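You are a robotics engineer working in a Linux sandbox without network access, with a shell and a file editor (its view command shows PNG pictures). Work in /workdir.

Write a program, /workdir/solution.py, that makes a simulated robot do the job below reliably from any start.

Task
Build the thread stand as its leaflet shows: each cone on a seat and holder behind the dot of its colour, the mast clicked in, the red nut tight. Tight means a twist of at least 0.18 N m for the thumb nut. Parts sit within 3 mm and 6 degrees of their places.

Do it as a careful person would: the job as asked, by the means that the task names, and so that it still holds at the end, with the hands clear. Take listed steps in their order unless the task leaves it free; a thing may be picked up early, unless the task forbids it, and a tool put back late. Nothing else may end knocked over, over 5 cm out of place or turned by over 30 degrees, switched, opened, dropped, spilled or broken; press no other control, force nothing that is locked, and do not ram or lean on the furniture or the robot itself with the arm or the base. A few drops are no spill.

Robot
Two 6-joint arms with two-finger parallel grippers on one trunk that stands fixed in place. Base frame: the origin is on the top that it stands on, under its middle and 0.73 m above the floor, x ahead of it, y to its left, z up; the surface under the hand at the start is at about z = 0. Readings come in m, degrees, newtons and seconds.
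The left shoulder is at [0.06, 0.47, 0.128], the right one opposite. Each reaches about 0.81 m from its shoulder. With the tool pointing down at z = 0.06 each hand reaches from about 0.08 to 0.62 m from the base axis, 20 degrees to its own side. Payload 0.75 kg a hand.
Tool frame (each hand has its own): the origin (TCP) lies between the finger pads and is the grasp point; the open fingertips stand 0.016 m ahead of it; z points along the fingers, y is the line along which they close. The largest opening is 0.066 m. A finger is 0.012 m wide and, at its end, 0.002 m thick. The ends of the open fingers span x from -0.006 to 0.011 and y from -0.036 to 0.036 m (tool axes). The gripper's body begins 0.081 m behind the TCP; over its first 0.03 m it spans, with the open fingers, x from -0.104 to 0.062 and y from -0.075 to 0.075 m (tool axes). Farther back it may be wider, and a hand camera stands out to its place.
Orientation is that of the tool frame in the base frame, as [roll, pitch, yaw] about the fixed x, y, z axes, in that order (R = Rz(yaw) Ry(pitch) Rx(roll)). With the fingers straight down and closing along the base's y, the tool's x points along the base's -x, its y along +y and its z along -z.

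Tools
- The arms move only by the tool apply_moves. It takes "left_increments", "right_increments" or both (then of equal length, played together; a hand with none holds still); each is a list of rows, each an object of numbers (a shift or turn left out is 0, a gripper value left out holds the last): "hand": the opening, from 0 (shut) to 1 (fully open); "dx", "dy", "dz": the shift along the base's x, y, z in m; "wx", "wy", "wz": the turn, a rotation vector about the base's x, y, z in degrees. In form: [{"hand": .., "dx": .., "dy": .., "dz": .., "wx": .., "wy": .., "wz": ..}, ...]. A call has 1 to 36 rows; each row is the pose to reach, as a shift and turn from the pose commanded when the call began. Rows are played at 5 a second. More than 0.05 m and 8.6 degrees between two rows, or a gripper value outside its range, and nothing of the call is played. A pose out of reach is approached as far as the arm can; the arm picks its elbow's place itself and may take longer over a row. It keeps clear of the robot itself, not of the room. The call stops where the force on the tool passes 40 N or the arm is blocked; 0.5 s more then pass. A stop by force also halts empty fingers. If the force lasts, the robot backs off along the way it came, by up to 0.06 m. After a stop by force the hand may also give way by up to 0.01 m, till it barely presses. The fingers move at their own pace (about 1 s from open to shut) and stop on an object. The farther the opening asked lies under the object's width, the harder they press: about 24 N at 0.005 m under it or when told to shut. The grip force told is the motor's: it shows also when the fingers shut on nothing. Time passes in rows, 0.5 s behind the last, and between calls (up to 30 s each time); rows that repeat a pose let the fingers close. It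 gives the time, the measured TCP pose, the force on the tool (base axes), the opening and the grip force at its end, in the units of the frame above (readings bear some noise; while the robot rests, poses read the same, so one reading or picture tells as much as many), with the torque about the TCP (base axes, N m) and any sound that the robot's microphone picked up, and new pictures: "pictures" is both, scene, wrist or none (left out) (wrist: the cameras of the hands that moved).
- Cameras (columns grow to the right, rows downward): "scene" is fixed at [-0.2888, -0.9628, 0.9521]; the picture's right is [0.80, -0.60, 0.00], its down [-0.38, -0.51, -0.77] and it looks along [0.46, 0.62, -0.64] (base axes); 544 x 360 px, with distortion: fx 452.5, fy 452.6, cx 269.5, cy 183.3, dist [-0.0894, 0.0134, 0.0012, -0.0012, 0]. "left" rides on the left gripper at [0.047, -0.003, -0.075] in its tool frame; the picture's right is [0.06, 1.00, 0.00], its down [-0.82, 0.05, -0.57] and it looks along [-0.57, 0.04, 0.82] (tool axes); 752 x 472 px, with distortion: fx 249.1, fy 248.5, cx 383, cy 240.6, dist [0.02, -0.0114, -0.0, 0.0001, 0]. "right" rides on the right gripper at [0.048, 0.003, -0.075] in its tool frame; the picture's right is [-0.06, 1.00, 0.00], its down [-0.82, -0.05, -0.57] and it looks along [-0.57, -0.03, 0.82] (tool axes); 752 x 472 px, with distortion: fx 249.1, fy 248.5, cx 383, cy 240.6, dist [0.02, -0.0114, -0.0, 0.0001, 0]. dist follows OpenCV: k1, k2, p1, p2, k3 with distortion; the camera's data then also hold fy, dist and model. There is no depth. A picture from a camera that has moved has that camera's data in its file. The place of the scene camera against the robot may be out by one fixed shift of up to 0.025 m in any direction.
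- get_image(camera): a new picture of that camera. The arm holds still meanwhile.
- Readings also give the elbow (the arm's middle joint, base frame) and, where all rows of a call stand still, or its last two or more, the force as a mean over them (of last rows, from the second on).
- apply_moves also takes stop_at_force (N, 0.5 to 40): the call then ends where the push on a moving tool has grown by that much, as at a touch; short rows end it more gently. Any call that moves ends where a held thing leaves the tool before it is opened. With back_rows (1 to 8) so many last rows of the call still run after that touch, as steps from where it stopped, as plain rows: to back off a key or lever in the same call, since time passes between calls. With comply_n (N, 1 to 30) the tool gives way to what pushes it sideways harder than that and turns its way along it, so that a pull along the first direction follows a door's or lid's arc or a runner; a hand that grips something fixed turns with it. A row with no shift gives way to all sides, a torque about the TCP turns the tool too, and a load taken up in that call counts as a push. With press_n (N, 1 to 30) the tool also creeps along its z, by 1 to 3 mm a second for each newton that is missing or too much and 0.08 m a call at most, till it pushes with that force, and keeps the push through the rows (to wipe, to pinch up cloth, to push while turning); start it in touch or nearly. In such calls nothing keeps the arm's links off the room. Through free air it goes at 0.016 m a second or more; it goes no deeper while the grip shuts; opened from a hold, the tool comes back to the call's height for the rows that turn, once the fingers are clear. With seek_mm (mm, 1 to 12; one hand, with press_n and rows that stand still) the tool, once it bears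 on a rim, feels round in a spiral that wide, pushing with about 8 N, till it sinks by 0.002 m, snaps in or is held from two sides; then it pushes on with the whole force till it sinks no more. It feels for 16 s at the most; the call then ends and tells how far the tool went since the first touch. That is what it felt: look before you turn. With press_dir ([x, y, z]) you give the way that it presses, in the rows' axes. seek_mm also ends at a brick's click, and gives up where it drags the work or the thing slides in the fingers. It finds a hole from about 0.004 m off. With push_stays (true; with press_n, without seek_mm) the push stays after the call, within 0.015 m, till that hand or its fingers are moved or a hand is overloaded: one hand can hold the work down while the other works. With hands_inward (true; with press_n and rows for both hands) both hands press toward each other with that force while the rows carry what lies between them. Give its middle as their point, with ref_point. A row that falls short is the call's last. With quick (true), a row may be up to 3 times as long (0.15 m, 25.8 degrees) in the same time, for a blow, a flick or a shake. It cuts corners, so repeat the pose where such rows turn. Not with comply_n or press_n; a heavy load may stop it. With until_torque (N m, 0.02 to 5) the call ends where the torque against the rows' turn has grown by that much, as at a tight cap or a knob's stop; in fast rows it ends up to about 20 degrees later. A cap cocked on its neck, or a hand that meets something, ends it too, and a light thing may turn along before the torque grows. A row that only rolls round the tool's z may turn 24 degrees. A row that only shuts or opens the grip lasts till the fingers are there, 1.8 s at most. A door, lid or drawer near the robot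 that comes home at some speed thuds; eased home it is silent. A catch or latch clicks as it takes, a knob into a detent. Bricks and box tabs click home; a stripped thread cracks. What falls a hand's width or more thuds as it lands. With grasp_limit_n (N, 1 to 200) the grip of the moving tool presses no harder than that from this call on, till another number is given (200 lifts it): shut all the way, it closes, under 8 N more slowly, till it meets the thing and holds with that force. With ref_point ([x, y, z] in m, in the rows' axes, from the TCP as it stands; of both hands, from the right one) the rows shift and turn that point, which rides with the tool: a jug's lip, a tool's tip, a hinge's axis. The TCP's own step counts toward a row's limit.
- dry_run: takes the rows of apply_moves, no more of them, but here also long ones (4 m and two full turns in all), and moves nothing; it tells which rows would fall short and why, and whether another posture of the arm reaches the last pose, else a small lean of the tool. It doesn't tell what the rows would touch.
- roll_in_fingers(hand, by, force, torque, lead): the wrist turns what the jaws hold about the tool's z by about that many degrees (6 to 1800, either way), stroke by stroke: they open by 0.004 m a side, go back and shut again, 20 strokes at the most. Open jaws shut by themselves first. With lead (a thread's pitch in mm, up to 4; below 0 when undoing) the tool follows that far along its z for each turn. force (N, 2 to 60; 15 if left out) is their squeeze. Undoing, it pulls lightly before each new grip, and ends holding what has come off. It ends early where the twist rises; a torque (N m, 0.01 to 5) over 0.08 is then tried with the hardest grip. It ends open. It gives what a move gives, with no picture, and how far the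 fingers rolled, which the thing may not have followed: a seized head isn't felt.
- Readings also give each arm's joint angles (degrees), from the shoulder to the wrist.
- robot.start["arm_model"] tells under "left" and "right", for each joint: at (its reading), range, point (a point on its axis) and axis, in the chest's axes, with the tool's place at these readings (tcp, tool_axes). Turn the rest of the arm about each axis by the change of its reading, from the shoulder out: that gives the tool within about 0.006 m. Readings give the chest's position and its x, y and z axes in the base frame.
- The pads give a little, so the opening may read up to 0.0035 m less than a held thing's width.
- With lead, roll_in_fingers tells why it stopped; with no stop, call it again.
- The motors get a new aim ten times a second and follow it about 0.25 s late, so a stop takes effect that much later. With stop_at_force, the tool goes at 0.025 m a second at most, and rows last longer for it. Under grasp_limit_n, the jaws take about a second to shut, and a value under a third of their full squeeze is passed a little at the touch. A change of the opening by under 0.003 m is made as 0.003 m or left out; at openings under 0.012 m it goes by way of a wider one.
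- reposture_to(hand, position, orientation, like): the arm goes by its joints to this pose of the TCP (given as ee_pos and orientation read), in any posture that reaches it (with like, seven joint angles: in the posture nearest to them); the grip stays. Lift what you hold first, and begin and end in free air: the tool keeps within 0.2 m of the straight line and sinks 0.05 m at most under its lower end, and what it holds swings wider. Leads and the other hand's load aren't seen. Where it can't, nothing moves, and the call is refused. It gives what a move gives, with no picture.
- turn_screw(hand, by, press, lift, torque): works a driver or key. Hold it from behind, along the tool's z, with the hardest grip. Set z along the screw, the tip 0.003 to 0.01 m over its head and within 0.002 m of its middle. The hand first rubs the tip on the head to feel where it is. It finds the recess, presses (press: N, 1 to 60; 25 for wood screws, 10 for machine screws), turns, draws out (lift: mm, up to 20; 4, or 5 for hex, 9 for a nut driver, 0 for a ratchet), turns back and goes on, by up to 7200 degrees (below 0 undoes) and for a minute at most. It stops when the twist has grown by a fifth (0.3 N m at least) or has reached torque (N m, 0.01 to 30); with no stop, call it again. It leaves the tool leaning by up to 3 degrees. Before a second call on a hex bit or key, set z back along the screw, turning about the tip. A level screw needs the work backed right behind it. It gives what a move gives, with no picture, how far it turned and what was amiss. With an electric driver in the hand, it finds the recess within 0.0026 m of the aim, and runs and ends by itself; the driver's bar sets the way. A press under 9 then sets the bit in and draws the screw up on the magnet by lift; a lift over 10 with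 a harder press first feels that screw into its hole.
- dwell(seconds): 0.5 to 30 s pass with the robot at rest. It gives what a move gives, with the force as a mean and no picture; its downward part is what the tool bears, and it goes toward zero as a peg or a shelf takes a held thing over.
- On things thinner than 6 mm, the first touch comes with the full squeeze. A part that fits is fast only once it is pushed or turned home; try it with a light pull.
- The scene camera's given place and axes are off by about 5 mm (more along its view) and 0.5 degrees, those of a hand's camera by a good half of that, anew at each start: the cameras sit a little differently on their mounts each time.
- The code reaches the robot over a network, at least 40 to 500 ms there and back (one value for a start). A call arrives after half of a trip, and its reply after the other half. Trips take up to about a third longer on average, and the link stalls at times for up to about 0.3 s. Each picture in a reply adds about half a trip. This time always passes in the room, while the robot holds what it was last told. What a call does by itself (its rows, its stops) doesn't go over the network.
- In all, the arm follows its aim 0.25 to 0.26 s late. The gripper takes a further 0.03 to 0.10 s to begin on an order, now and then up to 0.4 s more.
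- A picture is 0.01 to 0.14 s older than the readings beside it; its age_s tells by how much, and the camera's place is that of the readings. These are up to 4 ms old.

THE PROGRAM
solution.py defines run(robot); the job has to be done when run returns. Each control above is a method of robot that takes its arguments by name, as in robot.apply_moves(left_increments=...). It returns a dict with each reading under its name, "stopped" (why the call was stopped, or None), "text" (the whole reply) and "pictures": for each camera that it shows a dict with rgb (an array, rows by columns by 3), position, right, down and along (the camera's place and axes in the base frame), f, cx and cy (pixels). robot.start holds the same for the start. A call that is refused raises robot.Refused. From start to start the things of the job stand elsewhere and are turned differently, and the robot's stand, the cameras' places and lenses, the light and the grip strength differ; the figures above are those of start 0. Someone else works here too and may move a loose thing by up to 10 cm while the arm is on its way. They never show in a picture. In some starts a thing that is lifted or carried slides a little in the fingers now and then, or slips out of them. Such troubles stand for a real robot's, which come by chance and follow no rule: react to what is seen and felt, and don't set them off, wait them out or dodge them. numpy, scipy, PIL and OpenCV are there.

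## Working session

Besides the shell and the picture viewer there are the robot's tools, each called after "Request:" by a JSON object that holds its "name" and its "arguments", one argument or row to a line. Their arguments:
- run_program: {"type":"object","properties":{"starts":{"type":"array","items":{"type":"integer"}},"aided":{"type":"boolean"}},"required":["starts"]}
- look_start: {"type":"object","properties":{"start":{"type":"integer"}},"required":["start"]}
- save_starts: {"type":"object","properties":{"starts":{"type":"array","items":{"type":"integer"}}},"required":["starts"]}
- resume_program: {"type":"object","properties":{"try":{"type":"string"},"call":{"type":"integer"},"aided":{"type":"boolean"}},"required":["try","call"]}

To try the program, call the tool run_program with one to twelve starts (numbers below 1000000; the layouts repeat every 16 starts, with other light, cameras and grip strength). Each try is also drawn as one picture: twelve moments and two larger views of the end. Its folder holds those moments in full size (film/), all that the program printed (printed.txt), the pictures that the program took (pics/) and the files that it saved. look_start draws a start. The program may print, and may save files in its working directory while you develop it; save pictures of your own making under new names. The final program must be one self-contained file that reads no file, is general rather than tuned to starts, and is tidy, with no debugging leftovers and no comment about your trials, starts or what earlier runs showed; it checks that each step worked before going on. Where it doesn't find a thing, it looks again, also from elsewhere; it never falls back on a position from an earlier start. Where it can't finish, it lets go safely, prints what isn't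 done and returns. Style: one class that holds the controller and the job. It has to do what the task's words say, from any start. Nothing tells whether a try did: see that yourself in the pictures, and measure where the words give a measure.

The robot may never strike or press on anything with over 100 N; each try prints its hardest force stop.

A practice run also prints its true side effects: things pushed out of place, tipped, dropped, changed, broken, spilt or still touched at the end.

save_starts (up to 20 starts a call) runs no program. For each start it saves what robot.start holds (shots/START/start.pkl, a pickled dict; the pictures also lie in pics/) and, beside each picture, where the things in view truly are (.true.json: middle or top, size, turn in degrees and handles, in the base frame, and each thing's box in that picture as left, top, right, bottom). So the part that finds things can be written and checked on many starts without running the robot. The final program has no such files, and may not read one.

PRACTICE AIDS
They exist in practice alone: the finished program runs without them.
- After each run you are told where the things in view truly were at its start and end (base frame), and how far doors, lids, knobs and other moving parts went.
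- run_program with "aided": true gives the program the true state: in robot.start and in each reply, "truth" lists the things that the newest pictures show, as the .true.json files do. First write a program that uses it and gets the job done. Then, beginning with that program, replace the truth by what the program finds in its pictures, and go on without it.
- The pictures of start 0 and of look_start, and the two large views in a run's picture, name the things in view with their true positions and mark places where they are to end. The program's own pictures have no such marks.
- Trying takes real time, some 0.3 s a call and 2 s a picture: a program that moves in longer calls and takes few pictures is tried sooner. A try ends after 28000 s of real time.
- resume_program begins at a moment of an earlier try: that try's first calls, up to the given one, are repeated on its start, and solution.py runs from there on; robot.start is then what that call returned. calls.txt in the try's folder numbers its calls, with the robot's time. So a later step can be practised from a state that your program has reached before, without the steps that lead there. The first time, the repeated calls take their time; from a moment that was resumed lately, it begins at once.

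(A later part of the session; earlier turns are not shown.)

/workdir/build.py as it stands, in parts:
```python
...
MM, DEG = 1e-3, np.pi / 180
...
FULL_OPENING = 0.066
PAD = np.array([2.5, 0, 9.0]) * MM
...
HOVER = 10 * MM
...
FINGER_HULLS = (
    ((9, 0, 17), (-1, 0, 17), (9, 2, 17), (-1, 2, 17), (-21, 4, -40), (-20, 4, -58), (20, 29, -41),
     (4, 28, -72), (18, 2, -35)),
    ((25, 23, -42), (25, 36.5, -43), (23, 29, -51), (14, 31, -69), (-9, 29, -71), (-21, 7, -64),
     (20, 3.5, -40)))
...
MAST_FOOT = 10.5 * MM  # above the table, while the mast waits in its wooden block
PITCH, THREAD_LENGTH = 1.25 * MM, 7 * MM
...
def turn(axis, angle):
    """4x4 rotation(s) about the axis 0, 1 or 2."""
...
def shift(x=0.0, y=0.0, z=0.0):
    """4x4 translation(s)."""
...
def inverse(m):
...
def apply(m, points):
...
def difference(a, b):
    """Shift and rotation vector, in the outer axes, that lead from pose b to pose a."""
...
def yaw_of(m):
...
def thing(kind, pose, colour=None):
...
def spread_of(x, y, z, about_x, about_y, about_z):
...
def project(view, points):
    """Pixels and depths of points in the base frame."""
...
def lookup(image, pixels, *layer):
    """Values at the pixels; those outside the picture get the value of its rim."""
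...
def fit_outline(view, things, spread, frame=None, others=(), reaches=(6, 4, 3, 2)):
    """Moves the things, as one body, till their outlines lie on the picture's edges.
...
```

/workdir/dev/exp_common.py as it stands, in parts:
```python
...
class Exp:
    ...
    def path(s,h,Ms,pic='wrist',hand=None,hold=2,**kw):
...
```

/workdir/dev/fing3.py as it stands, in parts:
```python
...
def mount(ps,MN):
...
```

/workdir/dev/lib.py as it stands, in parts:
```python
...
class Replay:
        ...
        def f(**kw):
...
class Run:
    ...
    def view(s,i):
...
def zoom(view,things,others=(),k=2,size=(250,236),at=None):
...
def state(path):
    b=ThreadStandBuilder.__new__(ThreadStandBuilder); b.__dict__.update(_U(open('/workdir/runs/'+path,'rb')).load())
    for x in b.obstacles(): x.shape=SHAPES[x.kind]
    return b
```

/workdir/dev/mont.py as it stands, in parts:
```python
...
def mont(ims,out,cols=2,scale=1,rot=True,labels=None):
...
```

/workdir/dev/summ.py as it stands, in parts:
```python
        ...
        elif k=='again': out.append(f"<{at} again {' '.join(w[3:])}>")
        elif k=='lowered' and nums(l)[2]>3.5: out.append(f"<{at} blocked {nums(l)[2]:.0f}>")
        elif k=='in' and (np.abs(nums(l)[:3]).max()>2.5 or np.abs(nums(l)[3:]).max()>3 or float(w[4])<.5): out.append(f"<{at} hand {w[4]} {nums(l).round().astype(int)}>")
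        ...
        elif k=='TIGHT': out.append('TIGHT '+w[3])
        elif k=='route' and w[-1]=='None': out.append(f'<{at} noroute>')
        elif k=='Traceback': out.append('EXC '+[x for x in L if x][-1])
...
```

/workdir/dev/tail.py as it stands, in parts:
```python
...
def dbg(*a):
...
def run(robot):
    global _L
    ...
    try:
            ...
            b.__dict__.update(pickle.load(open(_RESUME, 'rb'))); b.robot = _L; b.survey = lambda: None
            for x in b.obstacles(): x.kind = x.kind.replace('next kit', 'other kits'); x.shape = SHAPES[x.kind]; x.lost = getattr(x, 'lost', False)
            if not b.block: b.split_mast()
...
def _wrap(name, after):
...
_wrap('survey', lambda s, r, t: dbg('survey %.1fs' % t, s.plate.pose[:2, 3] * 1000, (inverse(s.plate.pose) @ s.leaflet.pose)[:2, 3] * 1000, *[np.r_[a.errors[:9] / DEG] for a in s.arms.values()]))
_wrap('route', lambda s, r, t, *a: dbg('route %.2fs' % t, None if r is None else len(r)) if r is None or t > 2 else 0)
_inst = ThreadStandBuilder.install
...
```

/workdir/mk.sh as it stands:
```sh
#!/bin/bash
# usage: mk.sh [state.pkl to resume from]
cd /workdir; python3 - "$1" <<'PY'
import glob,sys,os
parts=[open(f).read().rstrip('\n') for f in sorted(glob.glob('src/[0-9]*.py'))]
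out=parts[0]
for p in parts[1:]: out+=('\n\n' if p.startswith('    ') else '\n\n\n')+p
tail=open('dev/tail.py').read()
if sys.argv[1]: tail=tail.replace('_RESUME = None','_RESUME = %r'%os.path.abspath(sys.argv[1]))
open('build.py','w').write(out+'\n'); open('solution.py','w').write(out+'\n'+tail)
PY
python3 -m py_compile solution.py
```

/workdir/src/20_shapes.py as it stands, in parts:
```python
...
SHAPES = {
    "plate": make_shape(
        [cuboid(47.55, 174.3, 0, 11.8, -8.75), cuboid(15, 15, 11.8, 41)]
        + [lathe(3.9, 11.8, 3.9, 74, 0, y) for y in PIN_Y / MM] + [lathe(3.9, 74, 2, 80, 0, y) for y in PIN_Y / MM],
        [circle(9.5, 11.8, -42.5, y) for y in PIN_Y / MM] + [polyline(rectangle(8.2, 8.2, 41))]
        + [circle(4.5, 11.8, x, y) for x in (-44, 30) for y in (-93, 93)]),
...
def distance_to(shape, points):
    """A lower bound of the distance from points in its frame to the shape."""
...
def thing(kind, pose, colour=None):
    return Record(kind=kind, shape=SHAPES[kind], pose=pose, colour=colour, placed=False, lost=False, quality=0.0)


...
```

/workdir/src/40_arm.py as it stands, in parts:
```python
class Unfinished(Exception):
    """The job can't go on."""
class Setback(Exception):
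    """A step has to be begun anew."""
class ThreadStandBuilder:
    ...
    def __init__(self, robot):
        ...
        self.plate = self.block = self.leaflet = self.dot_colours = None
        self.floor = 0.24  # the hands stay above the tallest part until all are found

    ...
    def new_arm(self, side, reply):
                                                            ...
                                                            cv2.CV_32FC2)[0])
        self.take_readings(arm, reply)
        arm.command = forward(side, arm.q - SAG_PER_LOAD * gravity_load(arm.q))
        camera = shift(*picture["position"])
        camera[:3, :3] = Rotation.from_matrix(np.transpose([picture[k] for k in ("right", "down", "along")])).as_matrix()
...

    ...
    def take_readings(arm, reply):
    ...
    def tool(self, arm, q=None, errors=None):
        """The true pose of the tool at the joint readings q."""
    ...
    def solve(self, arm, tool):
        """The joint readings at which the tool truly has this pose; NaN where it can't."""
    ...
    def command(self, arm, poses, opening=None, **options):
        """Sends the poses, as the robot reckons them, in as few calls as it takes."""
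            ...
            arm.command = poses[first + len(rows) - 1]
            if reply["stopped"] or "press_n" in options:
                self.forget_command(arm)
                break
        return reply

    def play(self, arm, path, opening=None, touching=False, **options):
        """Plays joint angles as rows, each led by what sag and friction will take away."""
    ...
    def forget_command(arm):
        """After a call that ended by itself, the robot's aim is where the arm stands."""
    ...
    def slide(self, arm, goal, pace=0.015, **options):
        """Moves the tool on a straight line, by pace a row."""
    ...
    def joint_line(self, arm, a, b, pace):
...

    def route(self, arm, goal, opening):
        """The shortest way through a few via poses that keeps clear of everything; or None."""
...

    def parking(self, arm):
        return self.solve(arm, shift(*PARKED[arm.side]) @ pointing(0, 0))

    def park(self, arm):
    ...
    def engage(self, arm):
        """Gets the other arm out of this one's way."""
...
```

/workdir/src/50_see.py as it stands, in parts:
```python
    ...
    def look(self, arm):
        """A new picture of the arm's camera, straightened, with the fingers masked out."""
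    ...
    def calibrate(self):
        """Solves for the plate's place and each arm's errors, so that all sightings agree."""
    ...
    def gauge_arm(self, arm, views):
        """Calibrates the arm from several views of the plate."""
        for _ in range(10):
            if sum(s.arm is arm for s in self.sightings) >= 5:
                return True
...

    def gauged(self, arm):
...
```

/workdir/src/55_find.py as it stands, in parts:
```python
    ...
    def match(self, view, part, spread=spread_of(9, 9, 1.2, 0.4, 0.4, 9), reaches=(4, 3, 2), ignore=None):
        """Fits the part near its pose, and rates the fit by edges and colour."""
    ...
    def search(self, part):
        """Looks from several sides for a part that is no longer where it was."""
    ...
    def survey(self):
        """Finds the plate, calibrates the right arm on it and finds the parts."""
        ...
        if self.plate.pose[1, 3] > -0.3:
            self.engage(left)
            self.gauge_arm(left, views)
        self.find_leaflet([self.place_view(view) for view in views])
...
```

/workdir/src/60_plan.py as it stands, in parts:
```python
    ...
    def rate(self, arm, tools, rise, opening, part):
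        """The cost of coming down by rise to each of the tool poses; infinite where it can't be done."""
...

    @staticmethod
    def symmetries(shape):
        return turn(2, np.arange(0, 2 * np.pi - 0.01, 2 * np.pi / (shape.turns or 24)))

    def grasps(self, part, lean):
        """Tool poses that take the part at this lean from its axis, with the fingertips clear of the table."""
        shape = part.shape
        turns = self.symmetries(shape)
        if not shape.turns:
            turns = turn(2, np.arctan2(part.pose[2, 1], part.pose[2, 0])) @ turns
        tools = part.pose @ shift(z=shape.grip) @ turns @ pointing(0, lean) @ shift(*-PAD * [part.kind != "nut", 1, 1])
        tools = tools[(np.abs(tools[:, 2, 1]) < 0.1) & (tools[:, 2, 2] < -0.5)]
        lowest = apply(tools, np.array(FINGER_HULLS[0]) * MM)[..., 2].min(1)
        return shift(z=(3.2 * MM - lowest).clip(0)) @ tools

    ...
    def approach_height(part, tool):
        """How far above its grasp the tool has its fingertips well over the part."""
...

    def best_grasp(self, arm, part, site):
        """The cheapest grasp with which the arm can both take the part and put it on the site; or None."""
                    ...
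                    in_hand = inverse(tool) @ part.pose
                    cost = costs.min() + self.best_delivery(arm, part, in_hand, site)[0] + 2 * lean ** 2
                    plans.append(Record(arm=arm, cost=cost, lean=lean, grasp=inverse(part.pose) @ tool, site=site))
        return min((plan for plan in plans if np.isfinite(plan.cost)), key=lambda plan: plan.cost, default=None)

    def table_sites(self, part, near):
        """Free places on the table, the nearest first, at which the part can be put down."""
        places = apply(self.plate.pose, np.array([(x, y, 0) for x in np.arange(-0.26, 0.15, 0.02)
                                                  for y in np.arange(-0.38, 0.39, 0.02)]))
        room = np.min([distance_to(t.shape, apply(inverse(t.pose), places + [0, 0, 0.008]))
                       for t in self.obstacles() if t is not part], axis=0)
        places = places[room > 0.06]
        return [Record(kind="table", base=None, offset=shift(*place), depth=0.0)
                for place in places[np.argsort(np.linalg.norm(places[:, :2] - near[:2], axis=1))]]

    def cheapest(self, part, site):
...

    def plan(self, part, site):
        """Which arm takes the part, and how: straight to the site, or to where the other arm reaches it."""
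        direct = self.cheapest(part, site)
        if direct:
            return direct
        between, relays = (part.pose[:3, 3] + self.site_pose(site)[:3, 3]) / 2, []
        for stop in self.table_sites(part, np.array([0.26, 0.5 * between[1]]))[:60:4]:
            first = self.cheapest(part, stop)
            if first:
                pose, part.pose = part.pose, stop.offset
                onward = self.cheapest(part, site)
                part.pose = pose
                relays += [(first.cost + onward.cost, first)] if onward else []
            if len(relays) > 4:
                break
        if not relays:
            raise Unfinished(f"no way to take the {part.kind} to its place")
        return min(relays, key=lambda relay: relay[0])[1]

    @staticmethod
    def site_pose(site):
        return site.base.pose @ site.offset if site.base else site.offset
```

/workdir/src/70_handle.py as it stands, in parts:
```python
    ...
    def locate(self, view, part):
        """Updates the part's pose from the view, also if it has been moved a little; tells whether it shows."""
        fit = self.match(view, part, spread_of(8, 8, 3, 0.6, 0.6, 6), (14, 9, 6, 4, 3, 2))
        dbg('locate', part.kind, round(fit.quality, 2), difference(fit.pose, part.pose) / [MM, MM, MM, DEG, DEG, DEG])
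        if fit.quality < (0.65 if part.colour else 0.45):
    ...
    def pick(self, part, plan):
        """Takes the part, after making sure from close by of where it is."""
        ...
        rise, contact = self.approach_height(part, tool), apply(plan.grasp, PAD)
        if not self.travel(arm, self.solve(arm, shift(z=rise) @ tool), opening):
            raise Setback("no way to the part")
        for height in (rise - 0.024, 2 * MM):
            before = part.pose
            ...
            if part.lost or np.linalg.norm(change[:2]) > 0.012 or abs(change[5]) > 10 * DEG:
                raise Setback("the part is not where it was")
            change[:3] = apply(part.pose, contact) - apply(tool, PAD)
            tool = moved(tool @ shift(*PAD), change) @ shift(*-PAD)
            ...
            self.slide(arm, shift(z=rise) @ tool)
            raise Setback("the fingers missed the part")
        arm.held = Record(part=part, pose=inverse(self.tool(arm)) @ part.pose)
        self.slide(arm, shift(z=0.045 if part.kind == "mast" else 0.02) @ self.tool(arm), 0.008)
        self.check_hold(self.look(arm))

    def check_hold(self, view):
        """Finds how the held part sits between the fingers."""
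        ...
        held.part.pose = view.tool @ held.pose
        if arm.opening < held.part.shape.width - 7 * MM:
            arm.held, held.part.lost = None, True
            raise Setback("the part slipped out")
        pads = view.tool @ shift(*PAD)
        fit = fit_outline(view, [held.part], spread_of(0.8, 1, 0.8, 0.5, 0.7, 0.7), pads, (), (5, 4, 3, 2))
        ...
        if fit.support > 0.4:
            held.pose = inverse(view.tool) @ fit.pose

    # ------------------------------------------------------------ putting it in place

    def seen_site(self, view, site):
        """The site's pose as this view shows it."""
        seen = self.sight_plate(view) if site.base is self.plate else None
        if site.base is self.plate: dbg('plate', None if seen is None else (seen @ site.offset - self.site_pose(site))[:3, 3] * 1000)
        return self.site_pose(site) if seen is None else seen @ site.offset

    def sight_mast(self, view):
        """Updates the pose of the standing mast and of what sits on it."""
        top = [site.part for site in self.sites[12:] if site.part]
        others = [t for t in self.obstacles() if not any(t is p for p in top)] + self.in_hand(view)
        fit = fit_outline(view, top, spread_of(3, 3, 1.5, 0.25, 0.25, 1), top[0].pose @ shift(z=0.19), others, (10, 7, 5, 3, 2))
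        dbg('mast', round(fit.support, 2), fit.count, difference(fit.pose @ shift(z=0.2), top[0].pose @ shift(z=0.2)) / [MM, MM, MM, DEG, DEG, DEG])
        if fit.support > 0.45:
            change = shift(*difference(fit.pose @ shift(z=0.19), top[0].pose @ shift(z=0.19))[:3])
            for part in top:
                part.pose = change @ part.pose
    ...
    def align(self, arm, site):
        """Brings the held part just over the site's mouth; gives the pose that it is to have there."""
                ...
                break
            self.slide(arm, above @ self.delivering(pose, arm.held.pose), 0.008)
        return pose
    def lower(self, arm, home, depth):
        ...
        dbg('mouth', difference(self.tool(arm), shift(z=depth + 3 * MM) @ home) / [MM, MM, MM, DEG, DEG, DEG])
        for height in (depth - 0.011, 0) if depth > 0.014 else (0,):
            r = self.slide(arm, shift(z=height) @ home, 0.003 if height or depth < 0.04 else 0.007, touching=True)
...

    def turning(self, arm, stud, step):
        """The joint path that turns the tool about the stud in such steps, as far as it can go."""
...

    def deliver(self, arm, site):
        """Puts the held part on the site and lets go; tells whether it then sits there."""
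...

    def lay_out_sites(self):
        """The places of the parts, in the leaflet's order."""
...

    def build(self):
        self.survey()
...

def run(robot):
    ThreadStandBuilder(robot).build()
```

View /tmp/a.png

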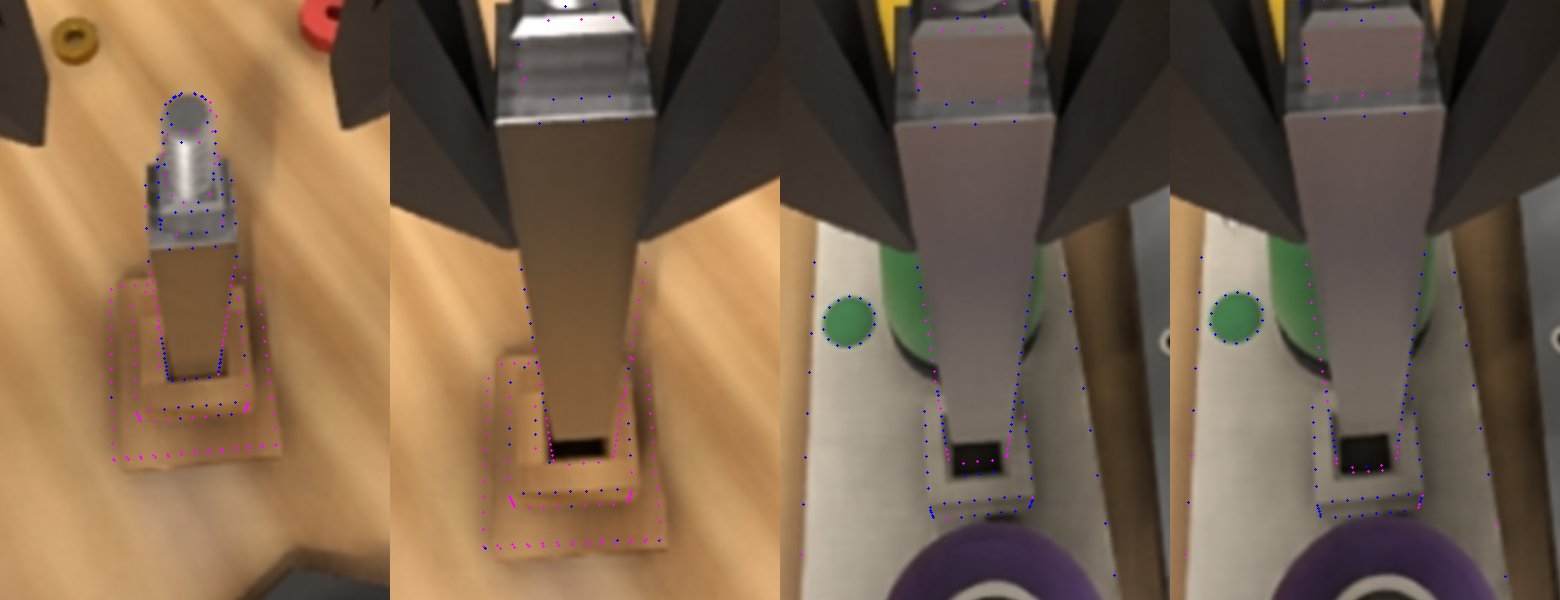

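```bash
cd /workdir/dev && cat > t1.py <<'EOF'
from lib import *
obs=[]
for run in ('018_start0','012_start3','013_start3','014_start3'):
    if not os.path.exists(glob.glob(f'/workdir/runs/{run}')[0]+'/looks.pkl'): continue
    R=Run(run)
    for i,L in R.looks.items():
        T={k:(p,pl) for k,p,c,pl in L['things']}
        m=T.get('mast') or T.get('mast in block')
        if m is None or T['bar'][1] if 'bar' in T else True: continue
        v=R.view(i); p=m[0]@shift(z=MAST_FOOT*('mast' not in T))
        d=np.linalg.norm(p[:3,3]+[0,0,.2]-v.camera[:3,3]); px=project(v,p[:3,3]+[0,0,.2])[0]
        if d<.17 and lookup(v.clear,px) :
            p=shift(p[0,3],p[1,3],.0122 if m[1] or p[2,3]>.0118 and p[0,3]>.3 else .010)@turn(2,yaw_of(p))
            print(run,i,round(d,3),m[1],p[:3,3]*1000,L['held'] and L['held'][0]); obs.append((v,p))
ims=[]
for v,p in obs[:12]:
    t=thing('mast',p); f=fit_outline(v,[t],spread_of(5,5,.3,.1,.1,3),None,(),(10,7,5,3,2)); t.pose=f.pose; print(f.support,difference(f.pose,p)/[MM,MM,MM,DEG,DEG,DEG])
    ims.append(zoom(v,[t],k=3,size=(90,150),at=(0,0,.175)))
mont(ims,'/tmp/a.png',cols=6)
EOF
python3 t1.py
```

```text
018_start0 281 0.127 False [ 112.24 -303.47   10.  ] None
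018_start0 283 0.108 False [ 111.83 -305.72   10.  ] None
013_start3 21 0.129 False [ 181.72 -593.36   10.  ] None
013_start3 23 0.107 False [ 181.   -591.55   10.  ] None
013_start3 25 0.126 False [ 181.   -591.55   10.  ] None
013_start3 27 0.129 False [ 181.   -591.55   10.  ] None
013_start3 29 0.126 False [ 181.   -591.55   10.  ] None
013_start3 31 0.129 False [ 181.   -591.55   10.  ] None
014_start3 2 0.129 False [ 181.72 -593.36   10.  ] None
014_start3 4 0.108 False [ 181.85 -593.51   10.  ] None
014_start3 19 0.109 False [ 407.22 -385.16   12.2 ] None
014_start3 38 0.099 True [ 405.02 -385.36   12.2 ] None
0.696969696969697 [ 1.01 -1.38  0.06  0.01  0.06 -1.24]
0.6496350364963503 [ 1.3   0.89 -0.02  0.03  0.05  1.78]
0.6717557251908397 [ 0.56 -1.11 -0.05 -0.06  0.01  0.39]
0.6956521739130435 [ 1.43 -2.89 -0.02 -0.05 -0.01  0.69]
0.553030303030303 [ 1.33 -2.78 -0.04 -0.02  0.04  0.75]
0.6846153846153846 [ 1.37 -2.82  0.   -0.03  0.05  1.22]
0.6363636363636364 [ 1.33 -2.65 -0.04 -0.03  0.03  1.03]
0.640625 [ 1.63 -2.83  0.01 -0.01  0.03  0.1 ]
0.6259541984732825 [ 0.77 -1.25 -0.03 -0.04 -0.    0.3 ]
0.7007299270072993 [ 0.53 -1.14 -0.04 -0.06  0.02  1.3 ]
0.6030534351145038 [ 0.58  0.03  0.03 -0.04 -0.05 -0.09]
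0.2631578947368421 [ 2.42 -0.31 -0.04  0.    0.01  1.63]
```

View /tmp/a.png

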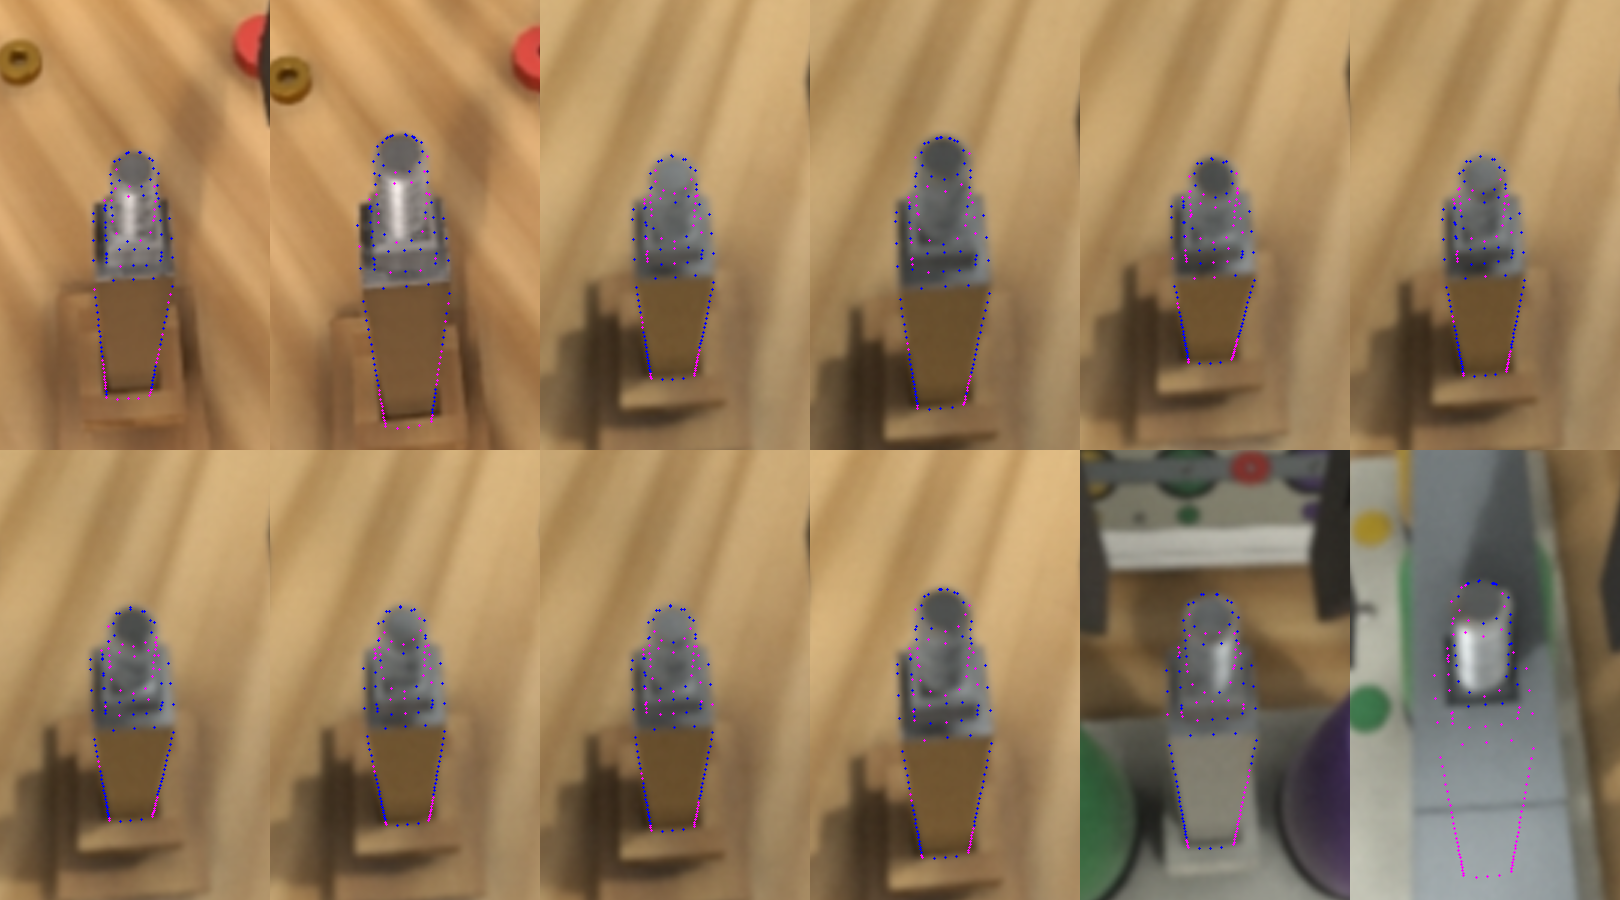

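```bash
cd /workdir && python3 - <<'EOF'
import re
def sub(f,a,b,n=1):
    s=open(f).read(); assert s.count(a)>=1,(f,a); open(f,'w').write(s.replace(a,b,n))
def between(f,a,b,new):
    s=open(f).read(); i=s.index(a); j=s.index(b,i) if b else len(s); open(f,'w').write(s[:i]+new+s[j:])
A='src/40_arm.py'
between(A,'    def route(','    def parking(','''    def via_poses(self, arm, ends):
        """Joint angles over, behind, round and between the two ends of a way."""
        tools, steps = self.tool(arm, ends), np.array([0.02, 0.045, 0.075, 0.11, 0.15, 0.2, 0.25])[:, None]
        between = self.tool(arm, ends[0] + self.random.uniform(0, 1, (60, 1)) * (ends[1] - ends[0]))
        between = shift(*self.random.uniform((-0.14, -0.12, 0), (0.06, 0.12, 0.22), (60, 3)).T) @ between
        around = self.tool(arm, ends + self.random.normal(0, 10 * DEG, (12, 2, 6)))
        poses = [shift(z=steps) @ tools, tools @ shift(z=-steps[::2]), between, around]
        vias = self.solve(arm, np.vstack([group.reshape(-1, 4, 4) for group in poses]))
        return vias[np.isfinite(vias[:, 0])]

    def route(self, arm, goal, opening, margin, height):
        """The shortest way that, away from its ends, keeps the margin to all things and the height; or None."""
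        obstacles, ends = self.obstacles(), np.array([arm.q, goal])
        at_ends = self.gaps(arm, ends, opening, obstacles, arm.held) - 3 * MM

        def clear(q):
            away = self.tool(arm, q)[:, None, :3, 3] - self.tool(arm, ends)[:, :3, 3]
            room = (at_ends.min(1) + 0.25 * np.linalg.norm(away, axis=2)).min(1).clip(max=margin)
            lift = (at_ends[:, 0] - 0.01 + 0.8 * np.linalg.norm(away[..., :2], axis=2)).min(1).clip(max=height)
            gaps = self.gaps(arm, q, opening, obstacles, arm.held)
            return (gaps.min(1) > room) & (gaps[:, 0] > np.minimum(lift, np.inf if height else room))

        vias = self.via_poses(arm, ends)
        nodes = np.vstack([ends, vias[clear(vias)]])
        places = self.tool(arm, nodes)[:, :3, 3]
        lengths = (np.linalg.norm(places[:, None] - places, axis=2) + 0.01
                   + 0.08 * np.abs(nodes[:, None] - nodes).max(2))
        checked = set()
        for _ in range(150):
            total, before = dijkstra(lengths, indices=1, return_predecessors=True)
            if not np.isfinite(total[0]):
                break
            way = [0]
            while way[-1] != 1:
                way.append(before[way[-1]])
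            for a, b in zip(way, way[1:]):
                if (a, b) not in checked and not clear(self.joint_line(arm, nodes[a], nodes[b], 0.012)).all():
                    lengths[a, b] = lengths[b, a] = np.inf
                    break
                checked.add((a, b))
            else:
                return nodes[way]
        return None

    def travel(self, arm, goal, opening=None, height=0.0):
        """Goes to the joint angles round all obstacles, at the height if it can; tells whether it got there."""
        demands = ((0.016, height), (0.016, height / 2), (0.01, 0), (0.01, 0), (0.005, 0))
        for demand in demands if np.isfinite(goal).all() else ():
            way = self.route(arm, goal, max(arm.opening, opening or 0), *demand)
            if way is not None:
                legs = [self.joint_line(arm, a, b, 0.02 if arm.held else 0.028) for a, b in zip(way, way[1:])]
                return not self.play(arm, np.vstack([rows for leg in legs for rows in (leg, leg[-1:])]), opening)["stopped"]
        return False

''')
sub(A,'''            if reply["stopped"] or "press_n" in options:
                self.forget_command(arm)
                break
        return reply
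''','''            self.clicked |= "snap" in reply["text"] or "click" in reply["text"]
            if reply["stopped"] or "press_n" in options:
                self.forget_command(arm)
                break
        self.feel_grip(arm)
        return reply

    def feel_grip(self, arm):
        """Notices from the fingers' opening that the held part has slipped out."""
        if arm.held and arm.opening < arm.held.part.shape.width - 7 * MM:
            part, pose, arm.held = arm.held.part, arm.held.pose, None
            part.pose, part.lost = self.tool(arm) @ pose, True
            raise Setback(f"the {part.kind} slipped out of the fingers")
''')
sub(A,'''        self.floor = 0.24''','''        self.clicked = False
        self.floor = 0.24''')
sub('src/50_see.py','''        self.take_readings(arm, reply)
        rgb''','''        self.take_readings(arm, reply)
        self.feel_grip(arm)
        rgb''')
sub('src/50_see.py','''        """Calibrates the arm from several views of the plate."""
''','''        """Calibrates the arm from several views of the plate."""
        self.engage(arm)
''')
sub('src/55_find.py','''            self.engage(left)
            self.gauge_arm(left, views)''','''            self.gauge_arm(left, views)''')
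sub('src/20_shapes.py','placed=False, lost=False, quality=0.0)','placed=False, lost=False, quality=0.0,\n                  failures=[])')
P='src/60_plan.py'
between(P,'    @staticmethod\n    def delivering','    def best_grasp','''    @staticmethod
    def delivering(shape, poses, in_hand):
        """The tool's poses with the shape at these poses, or higher if the fingertips reach below it."""
        tools = poses @ inverse(in_hand)
        tips = apply(tools, np.array(FINGER_HULLS[0]) * MM)[..., 2].min(-1)
        return shift(z=(apply(poses, np.vstack(shape.corners))[..., 2].min(-1) + 1.8 * MM - tips).clip(0)) @ tools

    def best_delivery(self, arm, part, in_hand, site):
        """The cost and the tool pose of the best way to put the part, held so, on the site."""
        tools = self.delivering(part.shape, self.site_pose(site) @ self.symmetries(part.shape), in_hand)
        costs = self.rate(arm, tools, site.depth + HOVER, min(part.shape.width + 0.011, FULL_OPENING), part)
        return costs.min() + 4 * np.isinf(costs).mean() * (site.kind == "nut"), tools[costs.argmin()]

''')
sub(P,'''[0] + 2 * lean ** 2
''','''[0] + 2 * lean ** 2
                    cost += 2 * part.failures.count((arm.side, lean))
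''')
between(P,'    def plan(','    @staticmethod\n    def site_pose','''    def plan(self, part, site):
        """Which arm takes the part, and how: straight to the site, or first to a handier place."""
        direct = self.cheapest(part, site)
        if direct and direct.cost < 5:
            return direct
        for arm in self.arms.values():
            if not direct and not self.gauged(arm):
                self.gauge_arm(arm, [])
        options = [(direct.cost, direct)] if direct else []
        between = (part.pose[:3, 3] + self.site_pose(site)[:3, 3]) / 2
        for stop in self.table_sites(part, np.array([0.26, 0.5 * between[1]]))[:80:4]:
            first = self.cheapest(part, stop) if len(options) < 7 else None
            if first:
                pose, part.pose = part.pose, self.site_pose(stop)
                onward = self.cheapest(part, site)
                part.pose = pose
                options += [(first.cost + onward.cost + 2, first)] if onward else []
        if not options:
            raise Unfinished(f"there is no way to take the {part.kind} to its place")
        return min(options, key=lambda option: option[0])[1]

''')
sub(P,'''        """Free places on the table, the nearest first, at which the part can be put down."""
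''','''        """Free places on the table, the nearest first, at which the part can be put down."""
        if part.kind == "mast":
            return [Record(kind="table", base=self.block, offset=shift(z=MAST_FOOT), depth=0.03)]
''')
sub(P,'''        room = np.min([distance_to(t.shape, apply(inverse(t.pose), places + [0, 0, 0.008]))
                       for t in self.obstacles() if t is not part], axis=0)
        places = places[room > 0.06]
        return [Record(kind="table", base=None, offset=shift(*place), depth=0.0)
                for place in places[np.argsort(np.linalg.norm(places[:, :2] - near[:2], axis=1))]]
''','''        rest = turn(2, np.pi / 2)
        spots = places[:, None] + apply(rest, part.shape.probes[::2]) * [1, 1, 0] + [0, 0, 0.008]
        room = np.min([distance_to(t.shape, apply(inverse(t.pose), spots)).min(1)
                       for t in self.obstacles() if t is not part], axis=0)
        places = places[room > 0.045]
        return [Record(kind="table", base=None, offset=shift(*place) @ rest, depth=0.0)
                for place in places[np.argsort(np.linalg.norm(places[:, :2] - near[:2], axis=1))]]
''')
H='src/70_handle.py'
sub(H,'''        fit = self.match(view, part, spread_of(8, 8, 3, 0.6, 0.6, 6), (14, 9, 6, 4, 3, 2))
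''','''        slender = part.kind == "mast"
        spread = spread_of(8, 8, 0.2, 0.1, 0.1, 6) if slender else spread_of(8, 8, 3, 0.6, 0.6, 6)
        fit = self.match(view, part, spread, (14, 9, 6, 4, 3, 2))
''')
sub(H,'''        if not self.travel(arm, self.solve(arm, shift(z=rise) @ tool), opening):
            raise Setback("no way to the part")
''','''        hover = shift(z=rise) @ tool
        part.failures.append((arm.side, plan.lean))
        if not self.travel(arm, self.solve(arm, hover), opening, max(0.13, hover[2, 3] - 0.025)):
            raise Setback(f"the way to the {part.kind} is barred")
''')
sub(H,'''                raise Setback("the part is not where it was")
''','''                part.failures.pop()
                raise Setback(f"the {part.kind} is not where it was")
''')
sub(H,'''raise Setback("the fingers missed the part")''','''raise Setback(f"the fingers missed the {part.kind}")''')
sub(H,'''        self.slide(arm, shift(z=0.045 if part.kind == "mast" else 0.02) @ self.tool(arm), 0.008)
''','''        mouths = [self.site_pose(site)[2, 3] + site.depth for site in self.sites if self.is_over(part, site)]
        lift = max([0.04 * (part.kind == "mast"), 0.02] + [mouth + HOVER - part.pose[2, 3] for mouth in mouths if mouth < part.pose[2, 3] + 0.08])
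        self.slide(arm, shift(z=lift) @ self.tool(arm), 0.008)
''')
sub(H,'''    def check_hold(''','''    def is_over(self, part, site):
        return np.linalg.norm((part.pose - self.site_pose(site))[:2, 3]) < 0.012

    def check_hold(''')
sub(H,'''        if arm.opening < held.part.shape.width - 7 * MM:
            arm.held, held.part.lost = None, True
            raise Setback("the part slipped out")
''','')
sub(H,'''            held.pose = inverse(view.tool) @ fit.pose
''','''            held.pose = inverse(view.tool) @ fit.pose
        if held.part.kind == "mast":
            self.sight_foot(view)

    @staticmethod
    def sight_foot(view):
        """Tilts the held mast about the pads, so that its foot lies at the first edge down its plain face."""
        held = view.arm.held
        eye = apply(inverse(held.pose), view.arm.mount[:3, 3])
        facing = turn(2, np.round(np.arctan2(eye[1], eye[0]) / (np.pi / 2)) * np.pi / 2)
        edge = apply(held.pose @ facing, np.array([(8, y, 0) for y in range(-4, 5)]) * MM)
        tilts = shift(*PAD) @ turn(1, np.arange(-7, 7, 0.1) * DEG) @ shift(*-PAD)
        pixels = project(view, apply(view.tool @ tilts, edge))[0]
        strength = np.linalg.norm(cv2.remap(view.gradients[1], pixels.astype(np.float32), None, cv2.INTER_CUBIC).mean(1), axis=1)
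        peaks = (strength[1:-1] > np.maximum(strength[:-2], strength[2:])) & (strength[1:-1] > 5)
        dbg('foot', (np.flatnonzero(peaks) - 69) / 10, strength[1:-1][peaks], strength[:40].max())
        if peaks.any() and lookup(view.clear, pixels[:peaks.argmax() + 2]).all():
            held.pose = tilts[peaks.argmax() + 1] @ held.pose
''')
sub(H,'''            self.check_hold(self.look(arm))
            raise Setback("no way to the site")''','''            raise Setback(f"the way to the {part.kind}'s place is barred")''')
sub(H,'''            self.slide(arm, above @ self.delivering(pose, arm.held.pose), 0.008)''','''            self.slide(arm, above @ self.delivering(part.shape, pose, arm.held.pose), 0.008)''')
between(H,'        for height in (depth - 0.011, 0)','    def turning','''        for height in [depth - inside for inside in (0.011, 0.018) if depth > inside + 0.006] + [0, 0]:
            r = self.slide(arm, shift(z=height) @ home, 0.003 if height or depth < 0.04 else 0.007, touching=True)
            short = self.tool(arm)[2, 3] - home[2, 3] - height
            dbg('lowered', difference(self.tool(arm), shift(z=height) @ home) / [MM, MM, MM, DEG, DEG, DEG], r[arm.side + '_contact_force'])
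            if short > 7.5 * MM or (height == 0 and short < 2.5 * MM):
                break
        return short < 4.5 * MM

    def click(self, arm):
        """Pushes the mast home; tells whether it was heard to snap in."""
        for force in (12, 20, 28):
            if not self.clicked:
                reply = self.command(arm, [arm.command] * 8, press_n=force, press_dir=[0, 0, -1])
                dbg('press', force, apply(self.tool(arm), arm.held.pose[:3, 3]) * 1000, reply['text'].split('heard')[1:])
        return self.clicked

''')
between(H,'    def deliver(','    def lay_out_sites','''    def insert(self, arm, site, stop_short):
        """Brings the held part onto the site, feeling round if need be; gives the pose it has there."""
        shape = arm.held.part.shape
        for nudge in np.array([(0, 0), (0, 0), (2, 0), (-2, 0), (0, 2), (0, -2)]) * MM:
            pose = shift(z=stop_short) @ self.align(arm, site)
            home = self.delivering(shape, pose, arm.held.pose)
            home, self.clicked = shift(*home[:2, :2] @ nudge) @ home, False
            if self.lower(arm, home, site.depth - stop_short) and (site.kind != "mast" or self.click(arm)):
                return pose
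            self.slide(arm, shift(z=site.depth - stop_short + HOVER) @ home, 0.008)
        raise Setback(f"the {arm.held.part.kind} does not go in")

    def deliver(self, arm, site):
        """Puts the held part on the site, fastens it, lets go and looks whether it sits there."""
        part = arm.held.part
        pose = self.insert(arm, site, {"nut": THREAD_LENGTH, "mast": 2 * MM}.get(site.kind, 0))
        fast = site.kind != "nut" or self.tighten(arm, pose)
        if site.kind == "nut": dbg('TIGHT', fast)
        self.release(arm, self.site_pose(site))
        view = self.look(arm)
        part.pose = pose = self.seen_site(view, site)
        fit = self.match(view, part, spread_of(3, 3, 5, 1.5, 1.5, 2), (8, 5, 3, 2))
        dbg('placed', round(fit.quality, 2), difference(fit.pose, pose) / [MM, MM, MM, DEG, DEG, DEG])
        part.pose, part.failures = self.site_pose(site), []
        if not fast:
            raise Unfinished("the nut does not get tight")
        if site.kind != "table":
            part.placed, site.part = True, part
            if site.kind == "mast":
                self.sight_mast(view)
            elif site.base is self.plate:
                self.calibrate()

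    def set_aside(self, arm):
        """Puts the held part down on the nearest free place."""
        part = arm.held.part
        for site in self.table_sites(part, self.tool(arm)[:3, 3])[:120:3]:
            if self.best_delivery(arm, part, arm.held.pose, site)[0] < 5:
                return self.deliver(arm, site)
        raise Unfinished(f"there is no room to put the {part.kind} down")

    # ------------------------------------------------------------ the job

    def install(self, site):
        """Takes a fitting part to the site, or a step nearer to it."""
        loose = [p for p in self.parts if not p.placed and p.kind == site.kind and site.colour in (None, p.colour)]
        part = max(loose, key=lambda p: (p.lost, p.pose[1, 3]))
        if part.lost:
            self.search(part)
        plan = self.plan(part, site)
        dbg('PLAN', part.kind, part.pose[:2, 3] * 1000, plan.arm.side, round(plan.lean / DEG), round(plan.cost, 2), plan.site.kind)
        self.pick(part, plan)
        self.deliver(plan.arm, plan.site)

    def free_hands(self):
        for arm in self.arms.values():
            if arm.held:
                self.set_aside(arm)

    def complete(self, site):
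        """Works at the site till its part sits there."""
        for _ in range(12):
            if site.part is None:
                try:
                    self.free_hands()
                    self.install(site)
                except Setback as setback:
                    dbg('SETBACK', setback)
                    print(f"Starting the step anew: {setback}.")
        if site.part is None:
            raise Unfinished(f"the {site.kind} could not be put in place")

''')
between(H,'    def build(self):','def run(','''    def withdraw(self):
        """Puts down what is still held, and takes the hands out of the way."""
        try:
            self.free_hands()
        except (Setback, Unfinished) as trouble:
            print(f"While putting down: {trouble}.")
        for arm in self.arms.values():
            if not arm.held:
                self.park(arm)

    def build(self):
        try:
            self.survey()
            self.lay_out_sites()
            for site in self.sites:
                self.complete(site)
            print("The thread stand is built.")
        except (Unfinished, self.robot.Refused) as trouble:
            dbg('UNFINISHED', trouble)
            left = [" ".join(filter(None, (site.colour, site.kind))) for site in self.sites if site.part is None]
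            print(f"Not finished: {trouble}. Not in place: {', '.join(left) or 'all parts'}.")
        self.withdraw()


''')
sub('dev/tail.py',"x.lost = getattr(x, 'lost', False)","x.lost = getattr(x, 'lost', False); x.failures = []; b.clicked = False")
sub('dev/tail.py',"""_wrap('route', lambda s, r, t, *a: dbg('route %.2fs' % t, None if r is None else len(r)) if r is None or t > 2 else 0)""","""_wrap('route', lambda s, r, t, *a: dbg('route %.2fs' % t, a[3:], None if r is None else len(r)) if r is None or t > 2 else 0)""")
sub('dev/lib.py',"for x in b.obstacles(): x.shape=SHAPES[x.kind]","for x in b.obstacles(): x.shape=SHAPES[x.kind]; x.failures=[]\n    b.clicked=False")
sub('dev/summ.py',"""        elif k=='route' and w[-1]=='None': out.append(f'<{at} noroute>')""","""        elif k=='route' and w[-1]=='None': out.append(f'<{at} nr>')
        elif k=='UNFINISHED': out.append(' '.join(w[2:]))""")
sub('dev/summ.py',"nums(l)[2]>3.5","nums(l)[2]>4.4")
EOF
./mk.sh && cd dev && cat > t1.py <<'EOF'
from lib import *
B.dbg=print
R=Run('018_start0')
for i in sorted(R.looks):
    if R.looks[i]['held'] and R.looks[i]['held'][0]=='mast' and i<312: R.b.sight_foot(R.view(i))
R=Run('014_start3')
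for i in sorted(R.looks):
    if R.looks[i]['held'] and R.looks[i]['held'][0]=='mast': R.b.sight_foot(R.view(i))
for p in ('018_start1/state_67.pkl','018_start2/state_102.pkl','018_start4/state_49.pkl'):
    b=state(p); site=next(s for s in b.sites if s.part is None)
    loose=[p for p in b.parts if not p.placed and p.kind==site.kind]; part=max(loose,key=lambda p:(p.lost,p.pose[1,3]))
    t=time.time(); plan=b.plan(part,site); arm=plan.arm; tool=part.pose@plan.grasp; rise=b.approach_height(part,tool)
    goal=b.solve(arm,shift(z=rise)@tool)
    print(p,arm.side,plan.lean/DEG,plan.cost,plan.site.kind,time.time()-t)
    for d in ((.016,.13),(.016,.065),(.01,0)):
        t=time.time(); w=b.route(arm,goal,.066,*d); print('  ',d,None if w is None else len(w),round(time.time()-t,2))
EOF
python3 t1.py
```

```text
foot [-2.5 -0.5  2.8  4. ] [71.09 81.77 28.36  9.83] 5.140885
foot [-2.   1.4  3.8  4.6  5.3  6.2] [68.18 56.6  20.74  6.4  24.02  5.83] 1.8721062
foot [-3.2  0.9  3.2  4.   4.8] [57.65 51.66 25.08  6.65 19.76] 57.64693
foot [-3.9  0.1  2.4  3.3  4.1] [51.08 50.83 23.79  8.79 27.12] 51.08492
foot [-4.2 -2.2  1.7  4.   4.9  5.7] [21.77 28.93 55.13 28.41  6.65 21.77] 21.773308
foot [-4.4 -3.1  0.8  3.3  4.2  4.9] [ 5.13 39.09 66.55 21.15  7.99 28.39] 39.092827
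foot [-2.3  1.   3.5  4.3  5. ] [60.61 70.66 24.4   7.11 24.84] 1.8892901
foot [0.  1.5 5.1] [41.95 56.13 41.58] 0.73029447
foot [-0.2  0.7  2.7  3.8  5.3] [31.72 31.96 10.42 15.58  5.02] 1.1965649
foot [-0.2  1.1  2.   4.2  6.1] [ 6.84 19.95 29.42 13.45 13.83] 1.24412
018_start1/state_67.pkl right 40.0 11.884086838613845 seat 4.6071248054504395
   (0.016, 0.13) None 1.29
   (0.016, 0.065) None 1.18
   (0.01, 0) 2 0.03
018_start2/state_102.pkl left 0.0 3.5717715995235704 table 1.7980096340179443
   (0.016, 0.13) 2 0.03
   (0.016, 0.065) 2 0.03
   (0.01, 0) 2 0.03
018_start4/state_49.pkl left 29.999999999999996 6.557905764024952 seat 0.8910715579986572
   (0.016, 0.13) None 0.69
   (0.016, 0.065) None 0.82
   (0.01, 0) 2 0.02
```

```bash
cd /workdir/dev && cat > t1.py <<'EOF'
from lib import *
for p in ('018_start1/state_67.pkl',):
    b=state(p); site=next(s for s in b.sites if s.part is None)
    loose=[p for p in b.parts if not p.placed and p.kind==site.kind]; part=max(loose,key=lambda p:(p.lost,p.pose[1,3]))
    print([(t.kind[:2],*(t.pose[:2,3]*1000).round().astype(int).tolist()) for t in b.obstacles()])
    S=b.table_sites(part,np.array([.26,.01])); print(len(S))
    for stop in S[:80:6]:
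        first=b.cheapest(part,stop); pose,part.pose=part.pose,stop.offset; on=b.cheapest(part,site); part.pose=pose
        print((stop.offset[:2,3]*1000).round(),*[f and (f.arm.side,round(f.cost,1),round(f.lean/DEG)) for f in (first,on)])
EOF
python3 t1.py
```

```text
[('ar', 60, 470), ('ar', 60, -470), ('ca', 0, 0), ('ot', 413, -83), ('pl', 413, -83), ('bl', 137, -196), ('le', 497, -128), ('co', 270, -421), ('co', 403, -401), ('co', 265, -288), ('co', 347, -311), ('se', 413, -31), ('se', 429, 152), ('se', 299, 186), ('se', 413, 51), ('ho', 149, 69), ('ho', 257, 61), ('ho', 229, -53), ('ho', 148, 132), ('nu', 261, -210), ('co', 120, -21), ('ba', 325, -64), ('ma', 137, -196)]
129
[293. 157.] ('left', np.float64(3.7), 0) ('right', np.float64(7.6), 30)
[313. 177.] ('left', np.float64(3.7), 0) ('right', np.float64(9.4), 40)
[314. 197.] ('left', np.float64(3.7), 0) None
[214. 217.] ('left', np.float64(3.7), 0) None
[234. 237.] ('left', np.float64(3.7), 0) None
[174. 237.] ('left', np.float64(3.7), 0) None
[154. 237.] ('left', np.float64(3.7), 0) ('right', np.float64(12.5), 40)
[174. 257.] ('left', np.float64(3.7), 0) None
[154. 257.] ('left', np.float64(3.7), 0) None
[334. 277.] ('left', np.float64(3.7), 0) None
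[154. 277.] ('left', np.float64(3.7), 0) None
[314. 297.] ('left', np.float64(3.8), -12) None
[354. 297.] ('left', np.float64(3.8), -12) None
[454. 257.] ('left', np.float64(3.7), 0) None
```

```bash
cd /workdir && sed -i 's/places = places\[room > 0.045\]/places = places[room > 0.026]/; s/\[:80:4\]:/[:60:3]:/' src/60_plan.py && ./mk.sh && cd dev && sed -i 's/S\[:80:6\]/S[:60:4]/' t1.py && python3 t1.py | tail -n +2
```

```text
206
[193.  17.] ('left', np.float64(3.7), 0) ('right', np.float64(3.6), 0)
[273. 137.] ('left', np.float64(3.7), 0) ('right', np.float64(5.7), 30)
[213. 137.] ('left', np.float64(3.7), 0) ('right', np.float64(6.6), 30)
[153. -83.] ('left', np.float64(3.8), 10) ('right', np.float64(3.6), 0)
[273. 157.] ('left', np.float64(3.7), 0) ('right', np.float64(6.6), 30)
[ 253. -143.] ('left', np.float64(4.3), 20) ('right', np.float64(3.6), 0)
[313. 157.] ('left', np.float64(3.7), 0) ('right', np.float64(8.4), 40)
[333. 157.] ('left', np.float64(3.7), 0) ('right', np.float64(8.7), 40)
[293. 177.] ('left', np.float64(3.7), 0) ('right', np.float64(9.5), 40)
[313. 177.] ('left', np.float64(3.7), 0) ('right', np.float64(9.4), 40)
[274. 197.] ('left', np.float64(3.7), 0) None
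[214. 197.] ('left', np.float64(3.7), 0) ('right', np.float64(9.8), 40)
[174. 197.] ('left', np.float64(3.7), 0) ('right', np.float64(8.7), 30)
[354. 197.] ('left', np.float64(3.7), 0) None
[154. 197.] ('left', np.float64(3.7), 0) ('right', np.float64(7.0), 30)
```

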